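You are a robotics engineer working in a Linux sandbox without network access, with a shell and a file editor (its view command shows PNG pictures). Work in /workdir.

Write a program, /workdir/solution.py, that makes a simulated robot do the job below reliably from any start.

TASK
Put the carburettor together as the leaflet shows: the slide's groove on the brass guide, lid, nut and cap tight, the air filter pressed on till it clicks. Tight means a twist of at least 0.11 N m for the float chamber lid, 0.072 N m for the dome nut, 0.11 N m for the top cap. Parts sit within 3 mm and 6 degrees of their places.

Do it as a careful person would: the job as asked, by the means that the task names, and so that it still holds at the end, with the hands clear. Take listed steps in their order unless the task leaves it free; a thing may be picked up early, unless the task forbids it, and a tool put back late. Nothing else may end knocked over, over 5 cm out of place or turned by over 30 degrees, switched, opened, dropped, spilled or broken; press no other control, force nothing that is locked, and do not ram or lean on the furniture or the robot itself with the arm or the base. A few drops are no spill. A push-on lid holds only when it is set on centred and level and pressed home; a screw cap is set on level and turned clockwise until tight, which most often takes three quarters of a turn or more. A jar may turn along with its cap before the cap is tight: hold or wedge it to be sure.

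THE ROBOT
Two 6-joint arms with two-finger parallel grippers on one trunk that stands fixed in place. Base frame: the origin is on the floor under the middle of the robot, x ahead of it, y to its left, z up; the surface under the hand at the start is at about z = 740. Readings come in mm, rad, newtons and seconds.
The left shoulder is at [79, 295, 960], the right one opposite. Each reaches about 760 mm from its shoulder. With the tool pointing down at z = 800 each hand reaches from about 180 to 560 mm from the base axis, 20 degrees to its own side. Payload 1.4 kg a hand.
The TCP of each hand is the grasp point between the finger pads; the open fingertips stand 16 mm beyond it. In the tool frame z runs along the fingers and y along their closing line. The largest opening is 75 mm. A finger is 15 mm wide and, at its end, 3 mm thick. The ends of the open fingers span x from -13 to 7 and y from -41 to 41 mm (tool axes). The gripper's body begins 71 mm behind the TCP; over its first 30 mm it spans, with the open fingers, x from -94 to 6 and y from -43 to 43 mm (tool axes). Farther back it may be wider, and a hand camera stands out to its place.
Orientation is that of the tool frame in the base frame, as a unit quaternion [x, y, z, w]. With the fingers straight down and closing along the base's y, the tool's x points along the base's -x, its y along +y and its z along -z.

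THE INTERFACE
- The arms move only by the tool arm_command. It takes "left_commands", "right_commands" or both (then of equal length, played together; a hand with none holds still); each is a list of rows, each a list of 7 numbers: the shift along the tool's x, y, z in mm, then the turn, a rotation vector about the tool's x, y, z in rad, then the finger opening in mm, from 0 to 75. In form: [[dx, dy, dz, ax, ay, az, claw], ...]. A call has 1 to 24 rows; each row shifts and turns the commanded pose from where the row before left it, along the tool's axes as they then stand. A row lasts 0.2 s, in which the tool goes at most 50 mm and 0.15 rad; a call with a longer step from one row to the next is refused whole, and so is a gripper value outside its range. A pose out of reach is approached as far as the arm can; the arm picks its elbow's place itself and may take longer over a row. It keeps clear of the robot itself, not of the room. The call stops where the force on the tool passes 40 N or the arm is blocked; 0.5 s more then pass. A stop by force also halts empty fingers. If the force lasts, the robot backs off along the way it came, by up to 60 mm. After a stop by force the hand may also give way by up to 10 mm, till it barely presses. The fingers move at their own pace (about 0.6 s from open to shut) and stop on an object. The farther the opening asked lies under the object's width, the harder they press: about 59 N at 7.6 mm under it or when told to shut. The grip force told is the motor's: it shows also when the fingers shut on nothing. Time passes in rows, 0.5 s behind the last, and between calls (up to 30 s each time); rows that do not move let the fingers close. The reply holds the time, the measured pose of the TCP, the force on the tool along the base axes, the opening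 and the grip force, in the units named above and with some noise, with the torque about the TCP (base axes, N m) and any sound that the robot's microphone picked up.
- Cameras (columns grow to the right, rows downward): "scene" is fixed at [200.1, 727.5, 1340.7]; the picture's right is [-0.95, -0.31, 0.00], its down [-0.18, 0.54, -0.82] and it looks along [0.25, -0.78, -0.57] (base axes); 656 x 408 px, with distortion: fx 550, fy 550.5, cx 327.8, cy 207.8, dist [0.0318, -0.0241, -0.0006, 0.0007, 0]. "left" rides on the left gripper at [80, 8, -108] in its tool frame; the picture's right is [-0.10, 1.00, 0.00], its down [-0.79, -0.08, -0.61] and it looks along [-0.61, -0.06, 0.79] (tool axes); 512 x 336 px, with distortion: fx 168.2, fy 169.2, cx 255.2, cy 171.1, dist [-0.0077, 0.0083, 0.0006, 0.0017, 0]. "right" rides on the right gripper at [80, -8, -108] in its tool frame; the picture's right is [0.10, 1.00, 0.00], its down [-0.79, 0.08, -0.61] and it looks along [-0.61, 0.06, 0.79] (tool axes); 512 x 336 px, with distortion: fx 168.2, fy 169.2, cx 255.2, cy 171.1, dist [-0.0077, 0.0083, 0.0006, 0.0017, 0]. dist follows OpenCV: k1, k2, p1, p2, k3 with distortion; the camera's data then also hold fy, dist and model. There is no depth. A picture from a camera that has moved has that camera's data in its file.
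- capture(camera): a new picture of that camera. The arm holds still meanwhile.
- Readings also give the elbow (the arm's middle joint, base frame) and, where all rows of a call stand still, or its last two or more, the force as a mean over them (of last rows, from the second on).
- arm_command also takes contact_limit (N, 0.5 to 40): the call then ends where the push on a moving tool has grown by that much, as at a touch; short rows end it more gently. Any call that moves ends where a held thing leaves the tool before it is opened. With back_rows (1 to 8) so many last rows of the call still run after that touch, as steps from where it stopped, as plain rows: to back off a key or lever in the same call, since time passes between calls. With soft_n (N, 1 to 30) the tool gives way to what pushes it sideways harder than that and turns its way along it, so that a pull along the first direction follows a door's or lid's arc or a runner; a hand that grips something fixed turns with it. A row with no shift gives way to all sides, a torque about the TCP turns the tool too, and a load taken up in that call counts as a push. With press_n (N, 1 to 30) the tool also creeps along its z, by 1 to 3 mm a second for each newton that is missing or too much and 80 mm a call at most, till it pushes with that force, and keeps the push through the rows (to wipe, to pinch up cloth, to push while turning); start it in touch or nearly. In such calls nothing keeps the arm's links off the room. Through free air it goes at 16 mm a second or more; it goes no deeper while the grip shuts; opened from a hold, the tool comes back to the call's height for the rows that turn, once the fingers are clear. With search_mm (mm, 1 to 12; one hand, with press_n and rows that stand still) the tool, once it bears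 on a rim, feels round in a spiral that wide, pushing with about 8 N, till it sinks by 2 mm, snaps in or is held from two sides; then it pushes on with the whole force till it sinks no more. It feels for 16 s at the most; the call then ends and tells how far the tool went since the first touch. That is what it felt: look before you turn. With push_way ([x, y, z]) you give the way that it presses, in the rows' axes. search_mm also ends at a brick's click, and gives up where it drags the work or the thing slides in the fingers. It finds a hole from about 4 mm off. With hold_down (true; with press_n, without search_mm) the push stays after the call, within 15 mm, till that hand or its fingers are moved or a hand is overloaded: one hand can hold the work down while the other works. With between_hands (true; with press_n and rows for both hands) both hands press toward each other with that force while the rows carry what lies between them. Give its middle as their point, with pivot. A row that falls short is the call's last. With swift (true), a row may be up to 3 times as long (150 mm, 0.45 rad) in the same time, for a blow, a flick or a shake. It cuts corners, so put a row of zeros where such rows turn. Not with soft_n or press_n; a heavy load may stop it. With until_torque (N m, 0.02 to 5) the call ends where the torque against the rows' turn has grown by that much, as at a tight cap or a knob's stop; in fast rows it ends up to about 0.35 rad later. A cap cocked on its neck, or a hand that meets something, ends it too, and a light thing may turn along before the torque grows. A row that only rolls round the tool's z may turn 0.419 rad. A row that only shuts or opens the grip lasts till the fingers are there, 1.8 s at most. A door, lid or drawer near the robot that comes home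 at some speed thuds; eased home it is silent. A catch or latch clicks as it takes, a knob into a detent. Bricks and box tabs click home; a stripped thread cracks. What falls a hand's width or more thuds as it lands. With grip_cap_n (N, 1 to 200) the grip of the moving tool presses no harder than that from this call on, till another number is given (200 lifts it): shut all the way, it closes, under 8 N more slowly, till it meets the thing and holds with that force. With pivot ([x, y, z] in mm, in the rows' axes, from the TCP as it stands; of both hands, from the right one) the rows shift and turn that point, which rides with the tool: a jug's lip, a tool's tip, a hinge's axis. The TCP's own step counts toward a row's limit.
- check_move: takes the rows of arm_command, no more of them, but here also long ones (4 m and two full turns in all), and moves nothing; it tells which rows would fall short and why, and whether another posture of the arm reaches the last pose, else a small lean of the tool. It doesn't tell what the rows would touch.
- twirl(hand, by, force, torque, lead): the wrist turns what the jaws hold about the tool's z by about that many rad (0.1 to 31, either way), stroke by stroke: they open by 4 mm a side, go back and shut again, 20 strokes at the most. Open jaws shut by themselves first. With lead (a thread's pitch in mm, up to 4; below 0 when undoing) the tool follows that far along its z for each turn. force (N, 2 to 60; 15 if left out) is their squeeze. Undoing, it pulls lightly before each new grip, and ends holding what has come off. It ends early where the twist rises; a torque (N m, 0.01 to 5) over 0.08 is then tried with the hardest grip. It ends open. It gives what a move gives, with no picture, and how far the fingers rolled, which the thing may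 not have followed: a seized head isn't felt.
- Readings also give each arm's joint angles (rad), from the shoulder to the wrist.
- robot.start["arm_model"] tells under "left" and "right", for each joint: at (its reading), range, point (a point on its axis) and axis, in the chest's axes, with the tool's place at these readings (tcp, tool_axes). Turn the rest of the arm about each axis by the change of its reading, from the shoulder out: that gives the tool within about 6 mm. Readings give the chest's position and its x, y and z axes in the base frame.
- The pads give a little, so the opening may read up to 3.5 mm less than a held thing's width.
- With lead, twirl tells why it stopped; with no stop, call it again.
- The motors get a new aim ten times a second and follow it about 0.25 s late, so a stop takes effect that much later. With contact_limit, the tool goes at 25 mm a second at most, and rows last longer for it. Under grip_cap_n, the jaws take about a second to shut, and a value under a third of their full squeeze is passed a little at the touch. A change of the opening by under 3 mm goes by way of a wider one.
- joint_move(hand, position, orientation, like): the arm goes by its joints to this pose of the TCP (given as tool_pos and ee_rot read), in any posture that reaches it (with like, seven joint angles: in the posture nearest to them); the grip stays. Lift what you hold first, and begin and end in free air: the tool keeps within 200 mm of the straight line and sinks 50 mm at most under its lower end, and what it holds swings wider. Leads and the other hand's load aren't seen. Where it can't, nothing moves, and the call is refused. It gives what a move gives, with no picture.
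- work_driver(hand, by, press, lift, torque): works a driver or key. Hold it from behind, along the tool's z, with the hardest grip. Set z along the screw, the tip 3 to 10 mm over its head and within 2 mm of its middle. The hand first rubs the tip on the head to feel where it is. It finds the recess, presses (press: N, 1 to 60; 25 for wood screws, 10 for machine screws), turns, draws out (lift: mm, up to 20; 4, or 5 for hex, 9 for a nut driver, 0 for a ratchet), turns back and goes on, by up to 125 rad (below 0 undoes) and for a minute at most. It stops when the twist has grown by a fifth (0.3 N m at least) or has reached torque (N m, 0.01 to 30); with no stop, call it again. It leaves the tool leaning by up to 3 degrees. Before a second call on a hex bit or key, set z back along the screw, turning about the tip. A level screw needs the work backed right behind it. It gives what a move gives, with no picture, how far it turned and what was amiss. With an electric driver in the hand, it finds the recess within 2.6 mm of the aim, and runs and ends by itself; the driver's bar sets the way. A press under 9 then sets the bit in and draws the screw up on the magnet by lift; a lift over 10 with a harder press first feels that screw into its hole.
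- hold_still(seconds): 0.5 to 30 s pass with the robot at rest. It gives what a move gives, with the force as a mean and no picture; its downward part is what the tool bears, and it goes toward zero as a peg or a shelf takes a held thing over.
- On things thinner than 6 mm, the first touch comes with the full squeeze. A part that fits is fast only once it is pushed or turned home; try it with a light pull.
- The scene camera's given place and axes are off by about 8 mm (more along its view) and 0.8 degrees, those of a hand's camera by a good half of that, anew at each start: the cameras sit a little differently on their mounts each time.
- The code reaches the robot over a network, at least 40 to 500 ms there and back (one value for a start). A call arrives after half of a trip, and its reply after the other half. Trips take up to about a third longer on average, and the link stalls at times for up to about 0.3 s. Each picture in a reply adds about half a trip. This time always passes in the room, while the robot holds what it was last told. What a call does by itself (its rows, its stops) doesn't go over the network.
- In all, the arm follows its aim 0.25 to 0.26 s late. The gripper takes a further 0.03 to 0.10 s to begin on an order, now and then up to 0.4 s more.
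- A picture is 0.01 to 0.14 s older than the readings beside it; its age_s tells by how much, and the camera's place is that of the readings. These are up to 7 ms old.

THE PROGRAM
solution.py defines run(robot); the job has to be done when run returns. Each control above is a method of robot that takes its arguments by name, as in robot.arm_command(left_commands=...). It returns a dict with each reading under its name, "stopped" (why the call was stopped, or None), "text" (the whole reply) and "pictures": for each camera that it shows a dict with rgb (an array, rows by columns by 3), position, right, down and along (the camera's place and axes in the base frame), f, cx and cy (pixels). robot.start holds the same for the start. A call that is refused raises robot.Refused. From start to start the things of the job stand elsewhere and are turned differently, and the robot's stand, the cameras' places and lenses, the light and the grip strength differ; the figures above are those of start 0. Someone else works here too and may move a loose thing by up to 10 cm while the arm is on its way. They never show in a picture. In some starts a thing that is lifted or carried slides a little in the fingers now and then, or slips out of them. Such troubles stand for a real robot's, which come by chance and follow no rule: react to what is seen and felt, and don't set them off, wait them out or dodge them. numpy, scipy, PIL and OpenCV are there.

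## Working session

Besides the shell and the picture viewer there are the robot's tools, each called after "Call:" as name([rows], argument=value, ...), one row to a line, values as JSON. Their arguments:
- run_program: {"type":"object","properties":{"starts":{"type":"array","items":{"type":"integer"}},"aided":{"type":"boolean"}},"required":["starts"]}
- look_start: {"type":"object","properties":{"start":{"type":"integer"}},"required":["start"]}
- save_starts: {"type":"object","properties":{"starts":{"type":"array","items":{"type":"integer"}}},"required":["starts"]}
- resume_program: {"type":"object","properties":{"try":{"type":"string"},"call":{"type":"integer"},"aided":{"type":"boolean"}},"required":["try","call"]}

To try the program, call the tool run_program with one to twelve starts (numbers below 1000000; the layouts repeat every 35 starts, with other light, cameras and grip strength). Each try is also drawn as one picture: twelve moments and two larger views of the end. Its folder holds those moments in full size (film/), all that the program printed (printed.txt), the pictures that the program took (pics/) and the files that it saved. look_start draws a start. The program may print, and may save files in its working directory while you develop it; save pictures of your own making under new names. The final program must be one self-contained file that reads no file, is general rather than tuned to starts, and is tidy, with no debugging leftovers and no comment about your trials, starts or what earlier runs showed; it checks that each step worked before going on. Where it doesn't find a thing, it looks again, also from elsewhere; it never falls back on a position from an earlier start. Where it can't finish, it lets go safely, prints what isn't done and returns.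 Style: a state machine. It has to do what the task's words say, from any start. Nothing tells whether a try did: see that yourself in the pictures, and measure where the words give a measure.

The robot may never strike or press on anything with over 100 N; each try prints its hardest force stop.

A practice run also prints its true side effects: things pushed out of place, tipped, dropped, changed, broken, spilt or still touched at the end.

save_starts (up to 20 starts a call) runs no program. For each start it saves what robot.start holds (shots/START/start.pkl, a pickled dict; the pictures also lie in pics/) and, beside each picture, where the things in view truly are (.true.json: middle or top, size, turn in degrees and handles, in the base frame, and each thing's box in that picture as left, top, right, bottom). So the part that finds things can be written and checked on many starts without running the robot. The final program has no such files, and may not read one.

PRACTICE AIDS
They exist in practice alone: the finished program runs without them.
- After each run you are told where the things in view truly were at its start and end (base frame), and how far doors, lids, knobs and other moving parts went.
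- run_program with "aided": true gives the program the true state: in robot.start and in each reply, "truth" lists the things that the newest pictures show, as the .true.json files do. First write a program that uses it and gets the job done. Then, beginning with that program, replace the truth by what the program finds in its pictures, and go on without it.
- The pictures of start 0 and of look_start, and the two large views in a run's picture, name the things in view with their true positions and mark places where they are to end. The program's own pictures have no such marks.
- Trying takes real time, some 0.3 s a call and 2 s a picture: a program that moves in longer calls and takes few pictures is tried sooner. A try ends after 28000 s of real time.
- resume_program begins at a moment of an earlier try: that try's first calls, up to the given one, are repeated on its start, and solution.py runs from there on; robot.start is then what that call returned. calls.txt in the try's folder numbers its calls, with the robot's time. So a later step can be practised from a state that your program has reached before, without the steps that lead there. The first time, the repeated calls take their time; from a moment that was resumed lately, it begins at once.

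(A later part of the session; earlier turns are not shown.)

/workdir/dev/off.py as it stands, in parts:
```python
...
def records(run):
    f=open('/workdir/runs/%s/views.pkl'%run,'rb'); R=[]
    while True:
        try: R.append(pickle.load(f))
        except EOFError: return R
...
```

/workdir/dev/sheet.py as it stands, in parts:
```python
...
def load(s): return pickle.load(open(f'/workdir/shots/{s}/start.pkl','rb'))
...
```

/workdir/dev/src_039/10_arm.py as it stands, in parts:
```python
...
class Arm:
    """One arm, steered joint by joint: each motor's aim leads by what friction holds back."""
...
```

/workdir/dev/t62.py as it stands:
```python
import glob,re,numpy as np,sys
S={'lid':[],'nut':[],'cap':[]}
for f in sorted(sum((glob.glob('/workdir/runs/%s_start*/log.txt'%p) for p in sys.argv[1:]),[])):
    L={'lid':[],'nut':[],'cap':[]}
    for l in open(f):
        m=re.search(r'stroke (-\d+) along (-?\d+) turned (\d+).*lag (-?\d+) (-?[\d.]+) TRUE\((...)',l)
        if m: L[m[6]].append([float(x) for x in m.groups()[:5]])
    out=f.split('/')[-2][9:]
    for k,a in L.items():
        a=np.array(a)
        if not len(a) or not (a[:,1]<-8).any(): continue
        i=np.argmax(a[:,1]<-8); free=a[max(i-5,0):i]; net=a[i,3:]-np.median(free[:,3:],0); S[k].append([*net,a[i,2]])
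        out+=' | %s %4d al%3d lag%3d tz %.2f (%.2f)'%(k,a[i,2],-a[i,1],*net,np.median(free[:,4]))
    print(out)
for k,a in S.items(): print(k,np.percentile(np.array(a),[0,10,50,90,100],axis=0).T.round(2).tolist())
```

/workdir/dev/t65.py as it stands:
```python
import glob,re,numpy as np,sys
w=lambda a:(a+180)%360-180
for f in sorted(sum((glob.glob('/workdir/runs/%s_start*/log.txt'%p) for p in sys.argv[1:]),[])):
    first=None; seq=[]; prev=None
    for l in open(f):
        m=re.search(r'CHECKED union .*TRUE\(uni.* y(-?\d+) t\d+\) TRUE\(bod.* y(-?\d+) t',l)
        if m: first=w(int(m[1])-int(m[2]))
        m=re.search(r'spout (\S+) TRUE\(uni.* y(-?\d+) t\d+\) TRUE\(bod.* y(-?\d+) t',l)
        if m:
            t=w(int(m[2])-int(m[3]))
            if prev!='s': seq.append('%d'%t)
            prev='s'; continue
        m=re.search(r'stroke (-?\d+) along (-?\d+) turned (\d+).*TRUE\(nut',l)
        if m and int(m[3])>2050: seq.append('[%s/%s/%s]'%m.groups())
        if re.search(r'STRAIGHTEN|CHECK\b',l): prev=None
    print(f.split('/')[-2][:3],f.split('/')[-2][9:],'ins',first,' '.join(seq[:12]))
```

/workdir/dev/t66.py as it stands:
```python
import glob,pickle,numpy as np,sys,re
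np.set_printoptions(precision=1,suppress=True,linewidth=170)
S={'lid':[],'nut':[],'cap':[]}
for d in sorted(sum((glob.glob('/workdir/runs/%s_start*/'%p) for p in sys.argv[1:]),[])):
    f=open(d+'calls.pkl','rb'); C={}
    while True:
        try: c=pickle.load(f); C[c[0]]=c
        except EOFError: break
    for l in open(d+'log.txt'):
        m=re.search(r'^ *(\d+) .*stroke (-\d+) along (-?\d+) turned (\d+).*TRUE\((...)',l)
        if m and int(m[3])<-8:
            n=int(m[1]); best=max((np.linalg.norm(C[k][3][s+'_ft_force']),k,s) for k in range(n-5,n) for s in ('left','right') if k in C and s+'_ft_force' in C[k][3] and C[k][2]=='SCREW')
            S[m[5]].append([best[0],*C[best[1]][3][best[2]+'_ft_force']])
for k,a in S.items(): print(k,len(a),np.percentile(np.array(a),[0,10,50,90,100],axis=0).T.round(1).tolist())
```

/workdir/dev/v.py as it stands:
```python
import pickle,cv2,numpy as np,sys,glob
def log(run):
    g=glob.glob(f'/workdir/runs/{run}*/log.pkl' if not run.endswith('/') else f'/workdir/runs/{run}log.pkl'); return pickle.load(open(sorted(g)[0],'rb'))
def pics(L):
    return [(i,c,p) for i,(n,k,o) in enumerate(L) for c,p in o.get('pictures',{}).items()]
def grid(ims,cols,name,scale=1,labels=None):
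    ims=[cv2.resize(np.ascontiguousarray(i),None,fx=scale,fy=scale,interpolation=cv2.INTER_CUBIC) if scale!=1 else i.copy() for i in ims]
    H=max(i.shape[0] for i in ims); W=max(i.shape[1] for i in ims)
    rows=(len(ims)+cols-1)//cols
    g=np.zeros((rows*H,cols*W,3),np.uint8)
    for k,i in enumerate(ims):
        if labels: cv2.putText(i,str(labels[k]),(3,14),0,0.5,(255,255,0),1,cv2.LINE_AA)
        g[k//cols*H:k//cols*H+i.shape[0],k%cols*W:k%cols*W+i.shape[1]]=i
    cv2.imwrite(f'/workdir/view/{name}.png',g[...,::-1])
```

Call:
run_program(starts=[36,51,39,54,48,30,56,58,60,62,63,68], aided=true)

```text
start 36: the program ran to its end; ended at 1985 s after 873 calls; force stops 0; side effects: none; picture: runs/040_start36/film.png
truly, at the start (base frame, mm): carburettor body middle [500.0, -96.0, 778.0], turned -35.0 degrees; brass float middle [437.0, 164.0, 758.0], turned 85.0 degrees; fuel union middle [377.0, 95.0, 745.0], turned -77.0 degrees; throttle slide middle [274.0, -67.0, 757.0], turned -75.0 degrees; slide spring middle [352.0, -65.0, 755.0], turned 159.0 degrees; float chamber lid middle [268.0, 61.0, 757.0], turned 61.0 degrees; dome nut middle [406.0, 6.0, 748.0], turned 109.0 degrees; top cap middle [311.0, -204.0, 754.0], turned 118.0 degrees; air filter middle [241.0, 163.0, 754.0], turned -149.0 degrees; sprocket middle [475.0, 290.0, 761.0], turned -70.0 degrees; carburettor leaflet middle [683.0, 8.0, 873.0], turned -89.0 degrees; wheel hub middle [475.0, 455.0, 768.0], turned -90.0 degrees
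truly, at the end (base frame, mm): carburettor body middle [380.0, 9.0, 778.0], turned 152.0 degrees; fuel union middle [410.0, -3.0, 807.0], turned 153.0 degrees; float chamber lid middle [404.0, 0.0, 802.0], turned -9.0 degrees; dome nut middle [404.0, 0.0, 820.0], turned -122.0 degrees; top cap middle [364.0, 22.0, 825.0], turned -123.0 degrees; air filter middle [383.0, 58.0, 774.0], turned -28.0 degrees; sprocket middle [475.0, 290.0, 761.0], turned -70.0 degrees; wheel hub middle [475.0, 455.0, 768.0], turned -90.0 degrees
The carburettor is put together.
flo@34 lid@106 uni@287 nut@322 sli@559 spr@595 cap@665 fil@784 @869 calls 873 pics 172 real 3016 s cpu 110

start 51: the program ran to its end; ended at 1495 s after 647 calls; force stops 0; side effects: none; picture: runs/040_start51/film.png
truly, at the start (base frame, mm): carburettor body middle [413.0, -7.0, 778.0], turned 14.0 degrees; brass float middle [570.0, 21.0, 758.0], turned 91.0 degrees; fuel union middle [342.0, -159.0, 745.0], turned 46.0 degrees; throttle slide middle [649.0, 49.0, 757.0], turned 23.0 degrees; slide spring middle [619.0, -101.0, 755.0], turned 38.0 degrees; float chamber lid middle [515.0, 160.0, 757.0], turned -38.0 degrees; dome nut middle [468.0, -98.0, 748.0], turned 8.0 degrees; top cap middle [584.0, 78.0, 754.0], turned 80.0 degrees; air filter middle [360.0, 183.0, 754.0], turned -11.0 degrees; sprocket middle [625.0, 340.0, 761.0], turned -70.0 degrees
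truly, at the end (base frame, mm): carburettor body middle [395.0, 61.0, 778.0], turned 101.0 degrees; fuel union middle [400.0, 31.0, 807.0], turned 56.0 degrees; throttle slide middle [649.0, 49.0, 757.0], turned 23.0 degrees; slide spring middle [619.0, -101.0, 755.0], turned 38.0 degrees; float chamber lid middle [404.0, 36.0, 802.0], turned -149.0 degrees; dome nut middle [404.0, 36.0, 826.0], turned -14.0 degrees; top cap middle [584.0, 78.0, 754.0], turned 80.0 degrees; air filter middle [360.0, 183.0, 754.0], turned -11.0 degrees; sprocket middle [625.0, 340.0, 761.0], turned -70.0 degrees
AIM: the body is not where it was
CHOOSE: the nut is not found
CHOOSE: the nut is not found
CHOOSE: the nut is not found
CHOOSE: the nut is not found
CHOOSE: the nut is not found
Not done: the nut is not fitted; the slide is not fitted; the spring is not fitted; the cap is not fitted; the filter is not fitted
flo@35 lid@93 uni@280 nut@343 calls 647 pics 152 real 1949 s cpu 134

start 39: the program ran to its end; ended at 1932 s after 881 calls; force stops 0; side effects: none; picture: runs/040_start39/film.png
truly, at the start (base frame, mm): carburettor body middle [352.0, -102.0, 778.0], turned -17.0 degrees; brass float middle [536.0, 24.0, 758.0], turned -72.0 degrees; fuel union middle [346.0, 138.0, 745.0], turned 96.0 degrees; throttle slide middle [476.0, 74.0, 757.0], turned -42.0 degrees; slide spring middle [490.0, 181.0, 755.0], turned -46.0 degrees; float chamber lid middle [431.0, 5.0, 757.0], turned 91.0 degrees; dome nut middle [303.0, 75.0, 748.0], turned 165.0 degrees; top cap middle [246.0, 82.0, 754.0], turned 16.0 degrees; air filter middle [564.0, 171.0, 754.0], turned -178.0 degrees; sprocket middle [525.0, 390.0, 761.0], turned -70.0 degrees
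truly, at the end (base frame, mm): carburettor body middle [382.0, 45.0, 778.0], turned 134.0 degrees; fuel union middle [407.0, 24.0, 807.0], turned 133.0 degrees; float chamber lid middle [403.0, 30.0, 802.0], turned 123.0 degrees; dome nut middle [403.0, 30.0, 820.0], turned 114.0 degrees; top cap middle [370.0, 63.0, 825.0], turned 45.0 degrees; air filter middle [399.0, 91.0, 774.0], turned -46.0 degrees; sprocket middle [525.0, 390.0, 761.0], turned -70.0 degrees; wheel hub middle [525.0, 555.0, 768.0], turned -90.0 degrees
the nut has slid in the fingers
The carburettor is put together.
flo@35 lid@70 uni@268 nut@303 sli@556 spr@591 cap@636 fil@757 @877 calls 881 pics 168 real 2854 s cpu 106

start 54: the program ran to its end; ended at 2111 s after 1008 calls; force stops 0; side effects: none; picture: runs/040_start54/film.png
truly, at the start (base frame, mm): carburettor body middle [434.0, -96.0, 778.0], turned 165.0 degrees; brass float middle [188.0, -20.0, 758.0], turned -63.0 degrees; fuel union middle [292.0, -35.0, 745.0], turned -164.0 degrees; throttle slide middle [428.0, 62.0, 757.0], turned -162.0 degrees; slide spring middle [250.0, -133.0, 755.0], turned -13.0 degrees; float chamber lid middle [443.0, -209.0, 757.0], turned 38.0 degrees; dome nut middle [191.0, -127.0, 748.0], turned -135.0 degrees; top cap middle [314.0, 29.0, 754.0], turned -121.0 degrees; air filter middle [330.0, -118.0, 754.0], turned -84.0 degrees; sprocket middle [475.0, 290.0, 761.0], turned -70.0 degrees; carburettor leaflet middle [645.0, -43.0, 873.0], turned -90.0 degrees
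truly, at the end (base frame, mm): carburettor body middle [377.0, -2.0, 778.0], turned 30.0 degrees; fuel union middle [351.0, -23.0, 807.0], turned 32.0 degrees; float chamber lid middle [357.0, -19.0, 802.0], turned -141.0 degrees; dome nut middle [357.0, -19.0, 820.0], turned -96.0 degrees; top cap middle [397.0, 4.0, 825.0], turned -127.0 degrees; air filter middle [417.0, -30.0, 774.0], turned -150.0 degrees; sprocket middle [475.0, 290.0, 761.0], turned -70.0 degrees; wheel hub middle [475.0, 455.0, 768.0], turned -90.0 degrees
FETCH: the float is not where it was
The carburettor is put together.
flo@34 lid@133 uni@320 nut@361 sli@638 spr@681 cap@721 fil@912 @1001 calls 1008 pics 196 real 3122 s cpu 132

start 48: the program ran to its end; ended at 2056 s after 990 calls; force stops 0; side effects: none; picture: runs/040_start48/film.png
truly, at the start (base frame, mm): carburettor body middle [259.0, -84.0, 778.0], turned 99.0 degrees; brass float middle [479.0, -43.0, 758.0], turned -166.0 degrees; fuel union middle [343.0, -75.0, 745.0], turned -78.0 degrees; throttle slide middle [428.0, 0.0, 757.0], turned -143.0 degrees; slide spring middle [352.0, -167.0, 755.0], turned 22.0 degrees; float chamber lid middle [266.0, 136.0, 757.0], turned -143.0 degrees; dome nut middle [300.0, -221.0, 748.0], turned 150.0 degrees; top cap middle [399.0, 68.0, 754.0], turned 145.0 degrees; air filter middle [487.0, -206.0, 754.0], turned -10.0 degrees; sprocket middle [475.0, 290.0, 761.0], turned -70.0 degrees; carburettor leaflet middle [700.0, -26.0, 873.0], turned -98.0 degrees
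truly, at the end (base frame, mm): carburettor body middle [366.0, -8.0, 778.0], turned 30.0 degrees; fuel union middle [340.0, -28.0, 807.0], turned 30.0 degrees; float chamber lid middle [346.0, -24.0, 802.0], turned 158.0 degrees; dome nut middle [346.0, -24.0, 820.0], turned 76.0 degrees; top cap middle [385.0, -1.0, 825.0], turned 51.0 degrees; air filter middle [406.0, -36.0, 774.0], turned -150.0 degrees; sprocket middle [475.0, 290.0, 761.0], turned -70.0 degrees; wheel hub middle [475.0, 455.0, 768.0], turned -90.0 degrees
the spring has slid in the fingers
FETCH: the fingers shut to 0 mm on the spring
FETCH: the fingers shut to 0 mm on the spring
The carburettor is put together.
flo@35 lid@67 uni@242 nut@280 sli@479 spr@523 cap@728 fil@905 @985 calls 990 pics 197 real 3147 s cpu 129

start 30: the program ran to its end; ended at 1820 s after 912 calls; force stops 0; side effects: none; picture: runs/040_start30/film.png
truly, at the start (base frame, mm): carburettor body middle [498.0, -68.0, 778.0], turned -165.0 degrees; brass float middle [279.0, 106.0, 758.0], turned -94.0 degrees; fuel union middle [471.0, 86.0, 745.0], turned 127.0 degrees; throttle slide middle [403.0, -83.0, 757.0], turned 6.0 degrees; slide spring middle [282.0, -190.0, 755.0], turned -63.0 degrees; float chamber lid middle [205.0, 164.0, 757.0], turned 45.0 degrees; dome nut middle [460.0, -190.0, 748.0], turned 159.0 degrees; top cap middle [372.0, -155.0, 754.0], turned -90.0 degrees; air filter middle [290.0, -66.0, 754.0], turned -1.0 degrees; sprocket middle [475.0, 290.0, 761.0], turned -70.0 degrees
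truly, at the end (base frame, mm): carburettor body middle [399.0, 36.0, 778.0], turned 149.0 degrees; fuel union middle [430.0, 23.0, 807.0], turned 152.0 degrees; float chamber lid middle [423.0, 26.0, 802.0], turned 74.0 degrees; dome nut middle [423.0, 26.0, 820.0], turned -141.0 degrees; top cap middle [384.0, 50.0, 825.0], turned 14.0 degrees; air filter middle [404.0, 84.0, 774.0], turned 149.0 degrees; sprocket middle [475.0, 290.0, 761.0], turned -70.0 degrees; wheel hub middle [475.0, 455.0, 768.0], turned -90.0 degrees
The carburettor is put together.
flo@35 lid@71 uni@275 nut@326 sli@594 spr@636 cap@676 fil@824 @908 calls 912 pics 175 real 2725 s cpu 111

start 56: the program ran to its end; ended at 2234 s after 1058 calls; force stops 0; side effects: none; picture: runs/040_start56/film.png
truly, at the start (base frame, mm): carburettor body middle [307.0, -89.0, 778.0], turned -61.0 degrees; brass float middle [194.0, 3.0, 758.0], turned 101.0 degrees; fuel union middle [472.0, -68.0, 745.0], turned 113.0 degrees; throttle slide middle [468.0, 60.0, 757.0], turned 74.0 degrees; slide spring middle [255.0, -205.0, 755.0], turned -46.0 degrees; float chamber lid middle [442.0, -132.0, 757.0], turned 20.0 degrees; dome nut middle [204.0, -149.0, 748.0], turned 64.0 degrees; top cap middle [277.0, -260.0, 754.0], turned -20.0 degrees; air filter middle [393.0, -251.0, 754.0], turned -69.0 degrees; sprocket middle [475.0, 240.0, 761.0], turned -70.0 degrees; carburettor leaflet middle [642.0, -66.0, 873.0], turned -89.0 degrees
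truly, at the end (base frame, mm): carburettor body middle [365.0, -47.0, 778.0], turned 31.0 degrees; fuel union middle [339.0, -66.0, 807.0], turned 31.0 degrees; float chamber lid middle [345.0, -63.0, 802.0], turned -143.0 degrees; dome nut middle [345.0, -63.0, 820.0], turned -90.0 degrees; top cap middle [384.0, -40.0, 825.0], turned -2.0 degrees; air filter middle [405.0, -74.0, 774.0], turned -149.0 degrees; sprocket middle [475.0, 240.0, 761.0], turned -70.0 degrees; wheel hub middle [475.0, 405.0, 768.0], turned -90.0 degrees
SCREW: the arm stopped: row 3 (row 3: the arm would meet the robot's body; short by 20.0 mm and 0.07 rad)
The carburettor is put together.
flo@34 lid@111 uni@384 nut@435 sli@747 spr@784 cap@824 fil@941 @1054 calls 1058 pics 194 real 3265 s cpu 117

start 58: the program ran to its end; ended at 1786 s after 955 calls; force stops 0; side effects: none; picture: runs/040_start58/film.png
truly, at the start (base frame, mm): carburettor body middle [392.0, -14.0, 778.0], turned -99.0 degrees; brass float middle [557.0, 205.0, 758.0], turned -125.0 degrees; fuel union middle [547.0, 83.0, 745.0], turned -44.0 degrees; throttle slide middle [498.0, 38.0, 757.0], turned 90.0 degrees; slide spring middle [374.0, -105.0, 755.0], turned -78.0 degrees; float chamber lid middle [690.0, -35.0, 757.0], turned -39.0 degrees; dome nut middle [569.0, 15.0, 748.0], turned 29.0 degrees; top cap middle [629.0, 130.0, 754.0], turned 142.0 degrees; air filter middle [487.0, -95.0, 754.0], turned 60.0 degrees; sprocket middle [625.0, 340.0, 761.0], turned -70.0 degrees
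truly, at the end (base frame, mm): carburettor body middle [410.0, 26.0, 778.0], turned 150.0 degrees; fuel union middle [440.0, 12.0, 807.0], turned 150.0 degrees; float chamber lid middle [434.0, 16.0, 802.0], turned 39.0 degrees; dome nut middle [434.0, 16.0, 820.0], turned 12.0 degrees; top cap middle [395.0, 39.0, 825.0], turned 157.0 degrees; air filter middle [415.0, 74.0, 774.0], turned 150.0 degrees; sprocket middle [625.0, 340.0, 761.0], turned -70.0 degrees
FETCH: the left arm finds no free way
The carburettor is put together.
flo@34 lid@77 uni@302 nut@371 sli@608 spr@647 cap@676 fil@882 @951 calls 955 pics 185 real 2738 s cpu 110

start 60: the program ran to its end; ended at 1936 s after 1046 calls; force stops 0; side effects: none; picture: runs/040_start60/film.png
truly, at the start (base frame, mm): carburettor body middle [394.0, 23.0, 778.0], turned 80.0 degrees; brass float middle [506.0, 97.0, 758.0], turned -16.0 degrees; fuel union middle [603.0, 2.0, 745.0], turned 104.0 degrees; throttle slide middle [441.0, 210.0, 757.0], turned -139.0 degrees; slide spring middle [613.0, 58.0, 755.0], turned 83.0 degrees; float chamber lid middle [342.0, 118.0, 757.0], turned 98.0 degrees; dome nut middle [557.0, 33.0, 748.0], turned -121.0 degrees; top cap middle [567.0, -111.0, 754.0], turned 20.0 degrees; air filter middle [436.0, -102.0, 754.0], turned 18.0 degrees
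truly, at the end (base frame, mm): carburettor body middle [414.0, 33.0, 778.0], turned 150.0 degrees; fuel union middle [444.0, 19.0, 807.0], turned 151.0 degrees; float chamber lid middle [438.0, 23.0, 802.0], turned 110.0 degrees; dome nut middle [438.0, 23.0, 820.0], turned -20.0 degrees; top cap middle [399.0, 46.0, 825.0], turned -95.0 degrees; air filter middle [419.0, 81.0, 774.0], turned 150.0 degrees; sprocket middle [625.0, 390.0, 761.0], turned -70.0 degrees
REGRIP: the arm stopped: row 1 (row 1: the arm can't take that pose from this posture; short by 19.0 mm and 0.052 rad)
The carburettor is put together.
flo@35 lid@84 uni@252 nut@325 sli@642 spr@691 cap@763 fil@964 @1042 calls 1046 pics 204 real 2887 s cpu 116

start 62: the program ran to its end; ended at 1735 s after 948 calls; force stops 0; side effects: none; picture: runs/040_start62/film.png
truly, at the start (base frame, mm): carburettor body middle [345.0, -40.0, 778.0], turned -151.0 degrees; brass float middle [439.0, 78.0, 758.0], turned 49.0 degrees; fuel union middle [236.0, -62.0, 745.0], turned 167.0 degrees; throttle slide middle [334.0, 143.0, 757.0], turned -144.0 degrees; slide spring middle [513.0, -123.0, 755.0], turned -13.0 degrees; float chamber lid middle [247.0, 148.0, 757.0], turned 39.0 degrees; dome nut middle [433.0, -155.0, 748.0], turned -51.0 degrees; top cap middle [451.0, -3.0, 754.0], turned -168.0 degrees; air filter middle [195.0, -120.0, 754.0], turned 3.0 degrees; sprocket middle [475.0, 290.0, 761.0], turned -70.0 degrees; carburettor leaflet middle [681.0, 2.0, 873.0], turned -90.0 degrees
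truly, at the end (base frame, mm): carburettor body middle [382.0, 29.0, 778.0], turned 134.0 degrees; fuel union middle [408.0, 8.0, 807.0], turned 136.0 degrees; float chamber lid middle [403.0, 14.0, 802.0], turned 83.0 degrees; dome nut middle [403.0, 14.0, 820.0], turned 6.0 degrees; top cap middle [371.0, 47.0, 825.0], turned 153.0 degrees; air filter middle [400.0, 75.0, 774.0], turned 134.0 degrees; sprocket middle [475.0, 290.0, 761.0], turned -70.0 degrees; wheel hub middle [475.0, 455.0, 768.0], turned -90.0 degrees
The carburettor is put together.
flo@34 lid@76 uni@252 nut@348 sli@577 spr@620 cap@704 fil@824 @944 calls 948 pics 183 real 2682 s cpu 112

start 63: the program ran to its end; ended at 1786 s after 1004 calls; force stops 0; side effects: none; picture: runs/040_start63/film.png
truly, at the start (base frame, mm): carburettor body middle [500.0, 40.0, 778.0], turned 153.0 degrees; brass float middle [375.0, -31.0, 758.0], turned -41.0 degrees; fuel union middle [280.0, 85.0, 745.0], turned 155.0 degrees; throttle slide middle [340.0, 60.0, 757.0], turned 115.0 degrees; slide spring middle [319.0, -72.0, 755.0], turned 94.0 degrees; float chamber lid middle [363.0, 131.0, 757.0], turned -32.0 degrees; dome nut middle [225.0, -34.0, 748.0], turned -172.0 degrees; top cap middle [522.0, -162.0, 754.0], turned -99.0 degrees; air filter middle [404.0, -139.0, 754.0], turned 56.0 degrees; sprocket middle [475.0, 290.0, 761.0], turned -70.0 degrees
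truly, at the end (base frame, mm): carburettor body middle [362.0, -42.0, 778.0], turned 46.0 degrees; fuel union middle [342.0, -68.0, 807.0], turned 45.0 degrees; float chamber lid middle [347.0, -63.0, 802.0], turned 60.0 degrees; dome nut middle [347.0, -63.0, 820.0], turned -52.0 degrees; top cap middle [378.0, -30.0, 825.0], turned 24.0 degrees; air filter middle [408.0, -58.0, 774.0], turned 46.0 degrees; sprocket middle [475.0, 290.0, 761.0], turned -70.0 degrees; wheel hub middle [475.0, 455.0, 768.0], turned -90.0 degrees
The carburettor is put together.
flo@34 lid@97 uni@245 nut@312 sli@549 spr@591 cap@620 fil@834 @999 calls 1004 pics 190 real 2910 s cpu 117

start 68: the program ran to its end; ended at 1781 s after 941 calls; force stops 0; side effects: none; picture: runs/040_start68/film.png
truly, at the start (base frame, mm): carburettor body middle [422.0, -5.0, 778.0], turned 117.0 degrees; brass float middle [276.0, -193.0, 758.0], turned -92.0 degrees; fuel union middle [361.0, 150.0, 745.0], turned -112.0 degrees; throttle slide middle [472.0, 129.0, 757.0], turned 31.0 degrees; slide spring middle [448.0, -84.0, 755.0], turned -4.0 degrees; float chamber lid middle [420.0, 89.0, 757.0], turned -98.0 degrees; dome nut middle [344.0, -66.0, 748.0], turned 27.0 degrees; top cap middle [465.0, -145.0, 754.0], turned 29.0 degrees; air filter middle [393.0, -131.0, 754.0], turned -102.0 degrees; wheel hub middle [525.0, 455.0, 768.0], turned -90.0 degrees; sprocket middle [525.0, 290.0, 761.0], turned -70.0 degrees
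truly, at the end (base frame, mm): carburettor body middle [369.0, -8.0, 778.0], turned 31.0 degrees; fuel union middle [344.0, -28.0, 807.0], turned 30.0 degrees; float chamber lid middle [349.0, -25.0, 802.0], turned -8.0 degrees; dome nut middle [349.0, -25.0, 820.0], turned -6.0 degrees; top cap middle [389.0, -1.0, 825.0], turned 93.0 degrees; air filter middle [409.0, -36.0, 774.0], turned -149.0 degrees; sprocket middle [525.0, 290.0, 761.0], turned -70.0 degrees; wheel hub middle [525.0, 455.0, 768.0], turned -90.0 degrees
The carburettor is put together.
flo@35 lid@68 uni@372 nut@406 sli@628 spr@696 cap@734 fil@849 @936 calls 941 pics 174 real 2709 s cpu 113
```

```bash
cd /workdir/runs; n=$(grep -n TROUBLE 040_start51/log.txt | head -1 | cut -d: -f1); sed -n "$((n-32)),$((n+32))p" 040_start51/log.txt | cut -c1-170
```

```text
 384   798 CARRY nut
 386   803    load nut [-0.  -0.1 -0. ] 0.27 vs(-9.7 -4.7 0.9) 
 386   803    sight body [-0.1  0.2  0.1] 0.56 vs(-9.7 -5.7 0.0 y-0)
 386   803 AIM nut
 388   805    load nut [-0. -0.  0.] 0.25 vs(-9.8 -5.1 0.6) 
 388   805    sight body [-0.2  0.4 -0. ] 0.50 vs(-9.8 -5.3 0.0 y-0)
 388   805    aim [0.6 0.4 4.5]
 399   821    sight body [ 0.7 -5.7  6.7] 0.31 vs(-8.0 -4.6 -4.0 y0 TILT2)
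 399   821    search body [392.9 113.9] 0.31 0.21
 399   821    search body None 0.00 0.00
 399   821    aim [1.1 1.3 4.8]
 407   834    sight body [ 2.8 -1.1  2.5] 0.29 vs(-8.5 -4.2 -5.0 y1 TILT3)
 407   834    search body [395.7 112.8] 0.30 0.20
 407   834    search body None 0.00 0.00
 407   834    aim [1.3 1.8 5.5]
 416   850    sight body [ 5.  -1.5 -0.5] 0.24 vs(-7.6 -4.8 -8.0 y-2 TILT2)
 416   850    search body [400.6 111.4] 0.24 0.16
 416   850    search body None 0.00 0.00
 416   850    aim [1.6 1.4 7.9]
 420   856    sight body [ 5.7 -0.6 -1. ] 0.24 vs(-7.3 -4.7 -8.0 y0 TILT3)
 420   856    search body [406.3 110.7] 0.24 0.16
 420   856    search body None 0.00 0.00
 420   856    aim [1.9 2.6 9. ]
 423   862    sight body [5.8 0.2 1.2] 0.29 vs(-8.1 -5.2 -7.0 y-0 TILT3)
 423   862    search body [412.1 111. ] 0.29 0.20
 423   862    search body None 0.00 0.00
 423   862    aim [1.1 2.4 7.2]
 428   872 AIM nut
 430   874    load nut [ 0. -0.  0.] 0.25 vs(-9.6 -5.1 0.6 TILT2) 
 430   874    sight body [ 5.7 -2.   1.3] 0.21 vs(-7.1 -4.9 -8.0 y1 TILT2)
 430   874    search body [418.  108.9] 0.23 0.15
 430   874    search body None 0.00 0.00
 430   874 TROUBLE AIM the body is not where it was
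 430   874 RECOVER nut
 433   881 SET_DOWN nut
 434   886    aim lost [  33.7   52.4   43.5  -76.9 -143.8   26.9]
 437   891    aim lost [  31.1   99.8   73.4 -155.4 -129.1   24.2]
 439   894    aim lost [  29.1   93.3   77.5 -142.2 -129.2   29.2]
 441   897    aim lost [  28.4   93.6   79.3 -144.8 -128.7   28.8]
 443   901    aim lost [  26.5   94.    77.9 -143.5 -130.6   28.8]
 446   905    stood [385.3  27.5 819.6]
 450   910    sight nut [-4.  -1.5  0. ] 0.28 vs(-22.7 -9.9 -77.9)
 450   910    search nut [439.3   2.7] 0.54 0.22
 450   910 CHOOSE nut
 450   910 SURVEY nut
 482  1009    search body [384.7  76.5] 0.48 0.26
 482  1009    search filter [350.6 178.4] 0.52 0.42
 482  1009    search cap [575.4  71.2] 0.76 0.48
 482  1009    search nut None 0.00 0.00
 482  1009    search toppled nut [345.8 -83.5] 0.10 0.01
 482  1009    search nut None 0.00 0.00
 482  1009    search toppled nut None 0.00 0.00
 482  1009    search slide [640.1  40.6] 0.64 0.31
 482  1009    groove 34 conf 0.11
 482  1009    groove 0 conf 0.11
 482  1009    groove 0 conf 0.10
 482  1009    groove 0 conf 0.10
 482  1009    groove -2 conf 0.10
 482  1009    search spring [ 608.6 -109.7] 0.67 0.28
 482  1009    12 views [('body', 'vs(-10.5 -5.9 0.0 y-1)'), ('filter', 'vs(-9.4 -4.6 0.0)'), ('cap', 'vs(-8.6 -6.8 0.5)'), ('slide', 'vs(-8.9 -8.4 -0.5 y9)'), ('spring', 
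 482  1009 CHOOSE nut
 482  1009 TROUBLE CHOOSE the nut is not found
 482  1009 RECOVER nut
 486  1022 CHOOSE nut
 486  1022 SURVEY nut
```

```bash
cd /workdir/dev; python t65.py 040; python t66.py 040; python t62.py 040 | tail -3; grep -h "nudged" ../runs/040*/log.txt | cut -c12- | tr '\n' ';'
```

```text
040 30 ins 1 [-29/1/2060] -12 -1 3 [-60/1/2120] [-88/-21/2187] 2
040 36 ins -1 [-30/-0/2059] -1 1 [-60/0/2119] [-88/-41/2167] 0
040 39 ins -2 [-32/0/2060] 0 [-59/-1/2119] [-89/-54/2154] -1
040 48 ins -1 [-40/-0/2058] 1 [-61/0/2119] [-88/-30/2178] -1
040 51 ins -1 
040 54 ins 1 [-36/-0/2059] 12 3 [-61/-0/2119] [-89/-46/2161] 1
040 56 ins 2 [-31/-0/2059] 5 2 [-60/-1/2119] [-89/-58/2150] 0
040 58 ins 2 [-30/-0/2060] 1 [-59/-0/2119] [-89/-40/2169] 0
040 60 ins 27 [-35/0/2059] 27 27 -3 -5 2 [-60/-0/2119] [-89/-54/2154] 1
040 62 ins -2 [-39/-2/2057] -4 3 [-62/0/2120] [-89/-48/2161] 2
040 63 ins -3 [-36/-0/2059] 0 [-60/0/2120] [-88/-24/2184] -1
040 68 ins 0 [-33/-0/2059] 0 [-61/-1/2119] [-89/-51/2157] -1
lid 11 [[26.4, 26.4, 28.1, 29.7, 30.8], [-3.3, -3.0, 2.7, 3.4, 4.8], [-4.3, -4.1, 0.4, 3.2, 3.9], [25.8, 26.2, 27.7, 29.3, 30.6]]
nut 11 [[14.9, 15.2, 15.4, 16.1, 16.4], [3.0, 3.3, 4.4, 5.4, 6.3], [-5.1, -3.8, 3.4, 4.9, 5.2], [13.8, 14.0, 14.2, 14.7, 15.1]]
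cap 11 [[22.3, 23.2, 24.4, 24.9, 25.2], [-0.3, 1.8, 2.7, 5.4, 5.8], [-3.1, -2.5, 1.4, 4.3, 4.7], [22.0, 22.9, 23.7, 24.5, 24.6]]
lid [[-32.0, -30.0, 19.0, 30.0, 31.0], [0.15, 0.24, 0.27, 0.3, 0.32], [1073.0, 1074.0, 1080.0, 1086.0, 1098.0]]
nut [[-72.0, -62.0, 16.0, 58.0, 64.0], [0.1, 0.12, 0.17, 0.2, 0.2], [2150.0, 2154.0, 2161.0, 2184.0, 2187.0]]
cap [[-19.0, -18.0, 21.0, 28.0, 30.0], [0.13, 0.16, 0.19, 0.28, 0.29], [1069.0, 1072.0, 1076.0, 1082.0, 1082.0]]
   nudged 14.8 along 6.2;   nudged 4.4 along -0.5;   nudged 1.6 along -0.1;   nudged -7.7 along 0.3;   nudged -2.4 along -0.5;   nudged -28.4 along 0.5;   nudged 2.8 along -2.1;   nudged 7.7 along -0.1;   nudged 5.6 along 0.1;
```

```bash
cd /workdir/dev; cat > t69.py <<'E'
from off import *
run,a,b=sys.argv[1],int(sys.argv[2]),int(sys.argv[3])
f=open('/workdir/runs/%s/calls.pkl'%run,'rb'); side=sys.argv[4]
while True:
    try: n,name,st,o,arms=pickle.load(f)
    except EOFError: break
    if a<=n<=b and side+'_tool_pos' in o:
        q=np.array(o[side+'_joint angles'])[Arm.JOINTS]; aim,bias,fr=arms[side]
        print(n,name[:7],st,np.array(o[side+'_tool_pos']),'F',np.array(o[side+'_ft_force']),'lag',((aim-q)*1000).round(),'bias',(bias*1000).round(),'fr',(fr*1000).round())
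E
grep errand ../runs/040_start51/log.txt | tail -2; python t69.py 040_start51 384 412 right | cut -c1-210; python t69.py 040_start51 386 388 left | cut -c1-100
```

```text
 343   712    errand nut right lean 0 (array([360.,   0.]), 0)
 368   764    errand nut left lean 0 None
385 arm_com CARRY [ 282.5 -294.7  985.3] F [5.1 1.1 1.3] lag [ -9. -16.  10.  16.  -8.   9.] bias [-3. -1. -1. -1. -0. -4.] fr [15. 33. 16. 22. 19. 15.]
387 arm_com AIM [ 282.3 -294.8  985.3] F [4.4 1.  1.1] lag [ -9. -14.   9.  16.  -8.   9.] bias [-3. -1. -1. -1. -0. -4.] fr [15. 33. 16. 22. 19. 15.]
389 arm_com AIM [ 282.2 -294.8  985.3] F [3.1 1.1 1.3] lag [ -9. -14.   9.  16.  -8.   9.] bias [-3. -1. -1. -1. -0. -4.] fr [15. 33. 16. 22. 19. 15.]
390 arm_com AIM [ 282.1 -294.8  985.2] F [ 4.6 -0.1  1.7] lag [ -9. -14.   9.  16.  -8.   9.] bias [-3. -1. -1. -1. -0. -4.] fr [15. 33. 16. 22. 19. 15.]
391 arm_com AIM [ 282.  -294.9  985.2] F [ 5.3 -0.2  0.9] lag [ -7. -14.   9.  16.  -8.   9.] bias [-3. -1. -1. -1. -0. -4.] fr [15. 33. 16. 22. 19. 15.]
392 arm_com AIM [ 281.7 -294.7  985.2] F [3.8 0.5 0.5] lag [ -7. -14.   9.  16.  -8.   9.] bias [-3. -1. -1. -1. -0. -4.] fr [15. 33. 16. 22. 19. 15.]
393 arm_com AIM [ 281.6 -294.7  985.2] F [3.7 0.5 1.4] lag [ -7. -14.   9.  16.  -8.   9.] bias [-3. -1. -1. -1. -0. -4.] fr [15. 33. 16. 22. 19. 15.]
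394 arm_com AIM [ 281.6 -294.7  985.2] F [3.8 0.  0.8] lag [ -7. -14.   7.  16.  -8.   9.] bias [-3. -1. -1. -1. -0. -4.] fr [15. 33. 16. 22. 19. 15.]
395 arm_com AIM [ 281.5 -294.8  985.2] F [3.8 0.4 0.9] lag [ -7. -14.   7.  16.  -8.   7.] bias [-3. -1. -1. -1. -0. -4.] fr [15. 33. 16. 22. 19. 15.]
396 arm_com AIM [ 281.4 -294.8  985.2] F [3.4 1.  1.2] lag [ -7. -14.   7.  16.  -8.   7.] bias [-3. -1. -1. -1. -0. -4.] fr [15. 33. 16. 22. 19. 15.]
397 arm_com AIM [ 281.3 -294.8  985.1] F [3.6 0.8 1.7] lag [ -7. -12.   7.  15.  -8.   7.] bias [-3. -1. -1. -1. -0. -4.] fr [15. 33. 16. 22. 19. 15.]
398 arm_com AIM [ 281.3 -294.8  985.1] F [ 4.4 -0.1  0.7] lag [ -7. -12.   7.  15.  -8.   7.] bias [-3. -1. -1. -1. -0. -4.] fr [15. 33. 16. 22. 19. 15.]
400 arm_com AIM [ 281.  -294.9  985. ] F [4.4 0.6 0.7] lag [ -7. -12.   7.  15.  -8.   7.] bias [-3. -1. -1. -1. -0. -4.] fr [15. 33. 16. 22. 19. 15.]
401 arm_com AIM [ 280.9 -294.9  985. ] F [ 3.6  0.2 -0.1] lag [ -7. -12.   7.  15.  -8.   7.] bias [-3. -1. -1. -1. -0. -4.] fr [15. 33. 16. 22. 19. 15.]
402 arm_com AIM [ 280.9 -294.9  985. ] F [ 3.   0.6 -0.2] lag [ -7. -12.   5.  15.  -8.   7.] bias [-3. -1. -1. -1. -0. -4.] fr [15. 33. 16. 22. 19. 15.]
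403 arm_com AIM [ 280.8 -294.9  985. ] F [ 2.9  0.2 -0.1] lag [ -7. -12.   5.  15.  -8.   7.] bias [-3. -1. -1. -1. -0. -4.] fr [15. 33. 16. 22. 19. 15.]
404 arm_com AIM [ 280.7 -294.9  985. ] F [ 3.1  0.6 -0.2] lag [ -7. -12.   5.  15.  -8.   7.] bias [-3. -1. -1. -1. -0. -4.] fr [15. 33. 16. 22. 19. 15.]
405 arm_com AIM [ 280.7 -294.9  985. ] F [3.8 1.  0.4] lag [ -7. -12.   5.  15.  -8.   7.] bias [-3. -1. -1. -1. -0. -4.] fr [15. 33. 16. 22. 19. 15.]
406 arm_com AIM [ 280.6 -294.9  985. ] F [ 2.9  2.5 -0.5] lag [ -5. -12.   5.  15.  -8.   7.] bias [-3. -1. -1. -1. -0. -4.] fr [15. 33. 16. 22. 19. 15.]
408 arm_com AIM [ 280.4 -294.9  984.8] F [3.7 0.2 0.4] lag [ -5. -11.   5.  15.  -8.   7.] bias [-3. -1. -1. -1. -0. -4.] fr [15. 33. 16. 22. 19. 15.]
409 arm_com AIM [ 280.4 -294.9  984.8] F [ 3.8 -0.4  0.6] lag [ -5. -11.   5.  15.  -8.   7.] bias [-3. -1. -1. -1. -0. -4.] fr [15. 33. 16. 22. 19. 15.]
410 arm_com AIM [ 280.3 -294.9  984.8] F [2.5 0.4 0. ] lag [ -5. -11.   5.  15.  -8.   7.] bias [-3. -1. -1. -1. -0. -4.] fr [15. 33. 16. 22. 19. 15.]
411 arm_com AIM [ 280.3 -294.9  984.8] F [3.1 0.7 0.7] lag [ -5. -11.   5.  15.  -8.   7.] bias [-3. -1. -1. -1. -0. -4.] fr [15. 33. 16. 22. 19. 15.]
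412 arm_com AIM [ 280.2 -294.9  984.8] F [2.8 0.5 0.7] lag [ -5. -11.   5.  15.  -8.   7.] bias [-3. -1. -1. -1. -0. -4.] fr [15. 33. 16. 22. 19. 15.]
387 arm_com AIM [429.9  82.7 842.5] F [ 0.8 -1.7  3.2] lag [ -7.  34.   1. -13.  -1.  11.] bias [ -0
```

```bash
cd /workdir/dev; python t69.py 040_start51 383 412 left | cut -c1-150; python - <<'E'
import sys; sys.argv=['']
exec(open('off.py').read())
for r in records('040_start51'):
    if 383<r['n']<452:
        T=r['truth']; print(r['n'],r['state'],{k:(T[k]['centre'],T[k]['foot_top_z'],T[k]['tilt']) for k in ('nut','body') if k in T})
E
```

```text
383 arm_com FETCH [369.9 -13.8 798.7] F [ 0.  -0.1 -5. ] lag [  0. -34. -36.  24.  -1.   0.] bias [ -0.   5. -16.   5.   0.  -3.] fr [10. 37. 23. 18. 
385 arm_com CARRY [431.   82.2 865.6] F [-0.4 -1.  -4.9] lag [ -9. -31. -38.  23.  -3.  13.] bias [ -0.   4. -14.   6.   0.  -3.] fr [10. 38. 23. 19. 
387 arm_com AIM [429.9  82.7 842.5] F [ 0.8 -1.7  3.2] lag [ -7.  34.   1. -13.  -1.  11.] bias [ -0.   5. -15.   6.   0.  -2.] fr [11. 38. 23. 19. 18
389 arm_com AIM [432.3  82.3 852.3] F [11.7 -8.  -1.2] lag [ -7. -26.  -9.  -6.  -3.  10.] bias [ -0.   3. -18.   5.   0.  -2.] fr [11. 35. 22. 19. 18
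390 arm_com AIM [429.1  83.5 839.7] F [-3.5  0.9  1.9] lag [ -7.  31. -13.  -3.  -1.  10.] bias [ -0.   4. -18.   5.   0.  -2.] fr [11. 34. 22. 19. 18
391 arm_com AIM [427.9  83.6 840.1] F [-3.3  0.   0.8] lag [ -7.  31. -13.  25.  -1.  16.] bias [ -0.   3. -18.   5.   0.  -2.] fr [11. 32. 22. 19. 18
392 arm_com AIM [434.7  81.4 841.4] F [ 8.3 -6.2 -2.7] lag [ -6. -40. -11.  -0.  -3. -14.] bias [ -0.   3. -18.   6.   0.  -2.] fr [11. 32. 22. 20. 18
393 arm_com AIM [434.2  80.7 841.6] F [ 7.2 -5.  -3.7] lag [ -6. -37. -16.   6. -32. -14.] bias [ -0.  -1. -18.  10.   0.  -1.] fr [11. 36. 22. 16. 18
394 arm_com AIM [432.2  80.5 842.1] F [12.5 -7.9 -4.1] lag [ -6. -42. -18.  40. -18. -11.] bias [ -0.  -1. -18.  10.  -2.  -1.] fr [11. 36. 22. 16. 23
395 arm_com AIM [430.3  81.9 842.5] F [ 8.8 -5.5 -5.2] lag [ -6. -42. -20.  46. -18. -11.] bias [ -0.  -4. -18.  14.  -1.  -1.] fr [11. 39. 22. 20. 22
396 arm_com AIM [429.2  82.9 842.8] F [ 8.9 -4.2 -6.2] lag [ -6. -49. -20.  40. -18. -15.] bias [ -0.  -4. -18.  18.  -1.  -1.] fr [11. 39. 22. 23. 22
397 arm_com AIM [427.7  83.8 846.1] F [ 5.7 -3.3 -5.4] lag [ -4. -42. -20.  37. -18. -15.] bias [ -0.  -6. -18.  18.  -1.  -1.] fr [11. 42. 22. 23. 22
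398 arm_com AIM [433.9  80.4 845.6] F [ 5.5 -3.7 -4.8] lag [ -4. -42. -20.   4. -20.   9.] bias [ -0.  -6. -18.  17.  -1.  -1.] fr [11. 42. 22. 23. 22
400 arm_com AIM [438.7  79.  845.9] F [11.2 -6.5 -4.4] lag [ -4. -41. -20.   8. -20. -15.] bias [ -0.  -6. -18.  20.  -1.  -2.] fr [11. 42. 22. 21. 22
401 arm_com AIM [439.8  77.7 845.8] F [12.  -7.4 -3.5] lag [ -4. -41. -20.  13. -20.  11.] bias [ -0.  -6. -18.  22.  -1.  -2.] fr [11. 42. 22. 19. 22
402 arm_com AIM [435.6  80.6 846.1] F [ 6.6 -4.  -5.2] lag [ -4. -39. -20.  37. -18. -14.] bias [ -0.  -6. -18.  22.  -1.  -2.] fr [11. 42. 22. 19. 22
403 arm_com AIM [434.9  80.5 846.2] F [ 4.2 -3.6 -5.5] lag [ -4. -39. -22.  33. -18.  14.] bias [ -0.  -6. -18.  21.  -1.  -2.] fr [11. 42. 22. 18. 22
404 arm_com AIM [436.7  81.7 846.3] F [ 5.7 -4.1 -6. ] lag [ -4. -39. -20.  32.  13.  14.] bias [ -0.  -6. -18.  21.  -1.  -1.] fr [11. 42. 22. 18. 22
405 arm_com AIM [435.7  78.4 846.8] F [11.5 -6.3 -3.8] lag [ -4. -39. -22.  35. -26.   9.] bias [ -0.  -6. -18.  21.  -2.  -1.] fr [11. 42. 22. 18. 20
406 arm_com AIM [436.6  81.5 846.5] F [ 4.6 -2.7 -4.6] lag [ -2. -39. -22.  32.  11.   9.] bias [ -0.  -6. -18.  21.  -3.  -1.] fr [11. 42. 22. 18. 22
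408 arm_com AIM [438.1  82.8 840. ] F [-13.6   6.8  -4.5] lag [ -2.  31. -61.  51.   8. -14.] bias [ -0.  -6. -18.  21.  -4.  -1.] fr [11. 42. 22. 18.
409 arm_com AIM [437.3  81.1 840.5] F [-13.    6.5  -3. ] lag [ -2.  24. -47.  39. -24. -12.] bias [ -0.  -7. -26.  25.  -4.  -1.] fr [11. 41. 24. 22.
410 arm_com AIM [442.3  80.6 850.7] F [ 2.9 -2.2 -7.8] lag [ -2. -49. -42.  36.   9.  11.] bias [ -0.  -7. -26.  25.  -4.  -1.] fr [11. 41. 24. 22. 21
411 arm_com AIM [441.6  76.6 855.1] F [ 4.  -2.3 -7.9] lag [ -2. -46. -42.  37. -25.  11.] bias [ -0.  -8. -26.  25.  -5.  -1.] fr [11. 42. 24. 22. 20
412 arm_com AIM [438.9  81.9 840.9] F [-11.9   6.3  -3.8] lag [ -2.  21. -45.  36.  13. -15.] bias [ -0.  -7. -26.  25.  -5.  -1.] fr [11. 41. 24. 22.
384 FETCH {'nut': ([370.0, 0.0, 782.0], [774.0, 790.0], 1), 'body': ([412.0, 106.0, 778.0], [740.0, 816.0], 0)}
386 CARRY {'nut': ([431.0, 87.0, 852.0], [844.0, 860.0], 0), 'body': ([412.0, 106.0, 778.0], [740.0, 816.0], 0)}
388 AIM {'nut': ([430.0, 89.0, 831.0], [823.0, 839.0], 0), 'body': ([412.0, 106.0, 778.0], [740.0, 816.0], 0)}
399 AIM {'nut': ([433.0, 87.0, 831.0], [823.0, 840.0], 2), 'body': ([413.0, 101.0, 782.0], [743.0, 822.0], 2)}
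407 AIM {'nut': ([437.0, 87.0, 832.0], [824.0, 840.0], 3), 'body': ([417.0, 100.0, 783.0], [742.0, 823.0], 3)}
416 AIM {'nut': ([442.0, 85.0, 834.0], [826.0, 843.0], 2), 'body': ([421.0, 99.0, 786.0], [746.0, 825.0], 2)}
420 AIM {'nut': ([445.0, 84.0, 836.0], [827.0, 844.0], 3), 'body': ([426.0, 98.0, 786.0], [745.0, 827.0], 3)}
423 AIM {'nut': ([452.0, 84.0, 834.0], [825.0, 842.0], 2), 'body': ([433.0, 99.0, 785.0], [745.0, 825.0], 3)}
430 AIM {'nut': ([459.0, 83.0, 835.0], [827.0, 843.0], 2), 'body': ([438.0, 97.0, 786.0], [746.0, 826.0], 2)}
436 SET_DOWN {'nut': ([396.0, 33.0, 828.0], [818.0, 837.0], 9), 'body': ([392.0, 61.0, 781.0], [737.0, 826.0], 9)}
450 SET_DOWN {'nut': ([404.0, 36.0, 826.0], [818.0, 834.0], 0), 'body': ([395.0, 61.0, 778.0], [740.0, 816.0], 0)}
```

```bash
cd /workdir/runs; for s in 56 58 60; do n=$(grep -n TROUBLE 040_start$s/log.txt | head -1 | cut -d: -f1); echo == $s; sed -n "$((n-7)),$((n+9))p" 040_start$s/log.txt | cut -c1-190; done
```

```text
== 56
 325   666 SCREW lid
 329   672    sight body [-0.3 -0.2 -0.2] 0.47 vs(-3.6 -0.9 0.0 y-0)
 329   672    stroke -44 along -0 turned 1018 proud 0.6 share 0.65 op 40.6 tip 49.4 lag 21 0.13 TRUE(lid 283,-74 z45 y-166 t0)
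 329   672 REGRIP lid
 336   686    grip miss [0.6 0.2 1. ] opening 40.5
 336   686 SCREW lid
 337   688    [arm_command] {'right hand out of reach, approached as far as the arm can': "row 3 (row 3: the arm would meet the robot's body; short by 20.0 mm and 0.07 rad)"}
 339   690 TROUBLE SCREW the arm stopped: row 3 (row 3: the arm would meet the robot's body; short by 20.0 mm and 0.07 rad)
 339   690 RECOVER lid
 344   697 CHOOSE lid
 344   697    errand body right lean 0 (array([290., -20.]), -165)
 344   697 FETCH lid
 346   702    sight body [-0.4 -0.1  0.4] 0.52 vs(-4.2 -0.1 0.0 y0)
 348   705    sight body [0.1 0.2 0.3] 0.42 vs(-4.2 0.1 0.0 y0)
 352   712    grip miss [-0.6  0.1  0.7] opening 26.4
 356   717    load body [ 0.2  0.2 -0.1] 0.48 vs(-4.0 0.3 0.4 y0) 
 356   717 SET_DOWN lid
== 58
 300   584    stroke -72 along -11 turned 1081 proud 0.8 share 0.73 op 39.9 tip 45.9 lag -41 0.39 TRUE(lid 428,137 z45 y74 t0)
 300   584 CHECK lid
 302   586    sight body [-0.   0.   0.1] 0.53 vs(5.1 1.2 0.0 y0)
 302   586    CHECKED lid proud 0.9 share 0.75 TRUE(lid 428,137 z45 y74 t0) TRUE(bod 403,131 z0 y-175 t0)
 302   586 CHOOSE union
 302   586    errand union left lean 20 (array([400., -40.]), 0)
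 302   586 FETCH union
 302   586 TROUBLE FETCH the left arm finds no free way
 302   586 RECOVER union
 307   596 CHOOSE union
 307   596    errand union left lean 20 (array([400., -40.]), 0)
 307   596 FETCH union
 309   602    sight union [-0.1 -0.4 -1.3] 0.78 vs(5.2 0.6 0.4 y-1)
 311   605    sight union [0.  0.2 1.1] 0.81 vs(5.2 0.7 0.4 y-0)
 319   618    grip miss [-0.1 -0.9 -0.3] opening 17.0
 323   622    load union [-0.  -0.1  0. ] 0.53 vs(5.0 1.7 -0.0 y-0) 
 323   622 SET_DOWN union
== 60
 825  1532 REGRIP cap
 829  1540    grip miss [-1.  -0.5  0.9] opening 32.7
 829  1540 SCREW cap
 833  1547    sight body [ 1.7 -0.9  0. ] 0.60 vs(-3.6 -3.4 0.0 y-1)
 833  1547    stroke -59 along 0 turned 118 proud 3.4 share 0.73 op 32.7 tip 72.6 lag -24 0.11 TRUE(cap 443,-11 z73 y3 t0)
 833  1547 REGRIP cap
 834  1548    [arm_command] {'left hand out of reach, approached as far as the arm can': "row 1 (row 1: the arm can't take that pose from this posture; short by 19.0 mm and 0.052 rad)"}
 836  1550 TROUBLE REGRIP the arm stopped: row 1 (row 1: the arm can't take that pose from this posture; short by 19.0 mm and 0.052 rad)
 836  1550 RECOVER cap
 841  1555 CHOOSE cap
 841  1555    errand body left lean 0 (array([400.,  80.]), -75)
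 841  1555 FETCH cap
 844  1563    sight body [-9.6  5.5 -1.9] 0.54 vs(-3.2 -3.2 0.0 y-0)
 844  1563 CHOOSE cap
 844  1563    errand body left lean 0 (array([400.,  80.]), -120)
 844  1563 FETCH cap
 846  1566    sight body [ 0.   0.1 -0.1] 0.56 vs(-3.2 -3.1 0.0 y-1)
```

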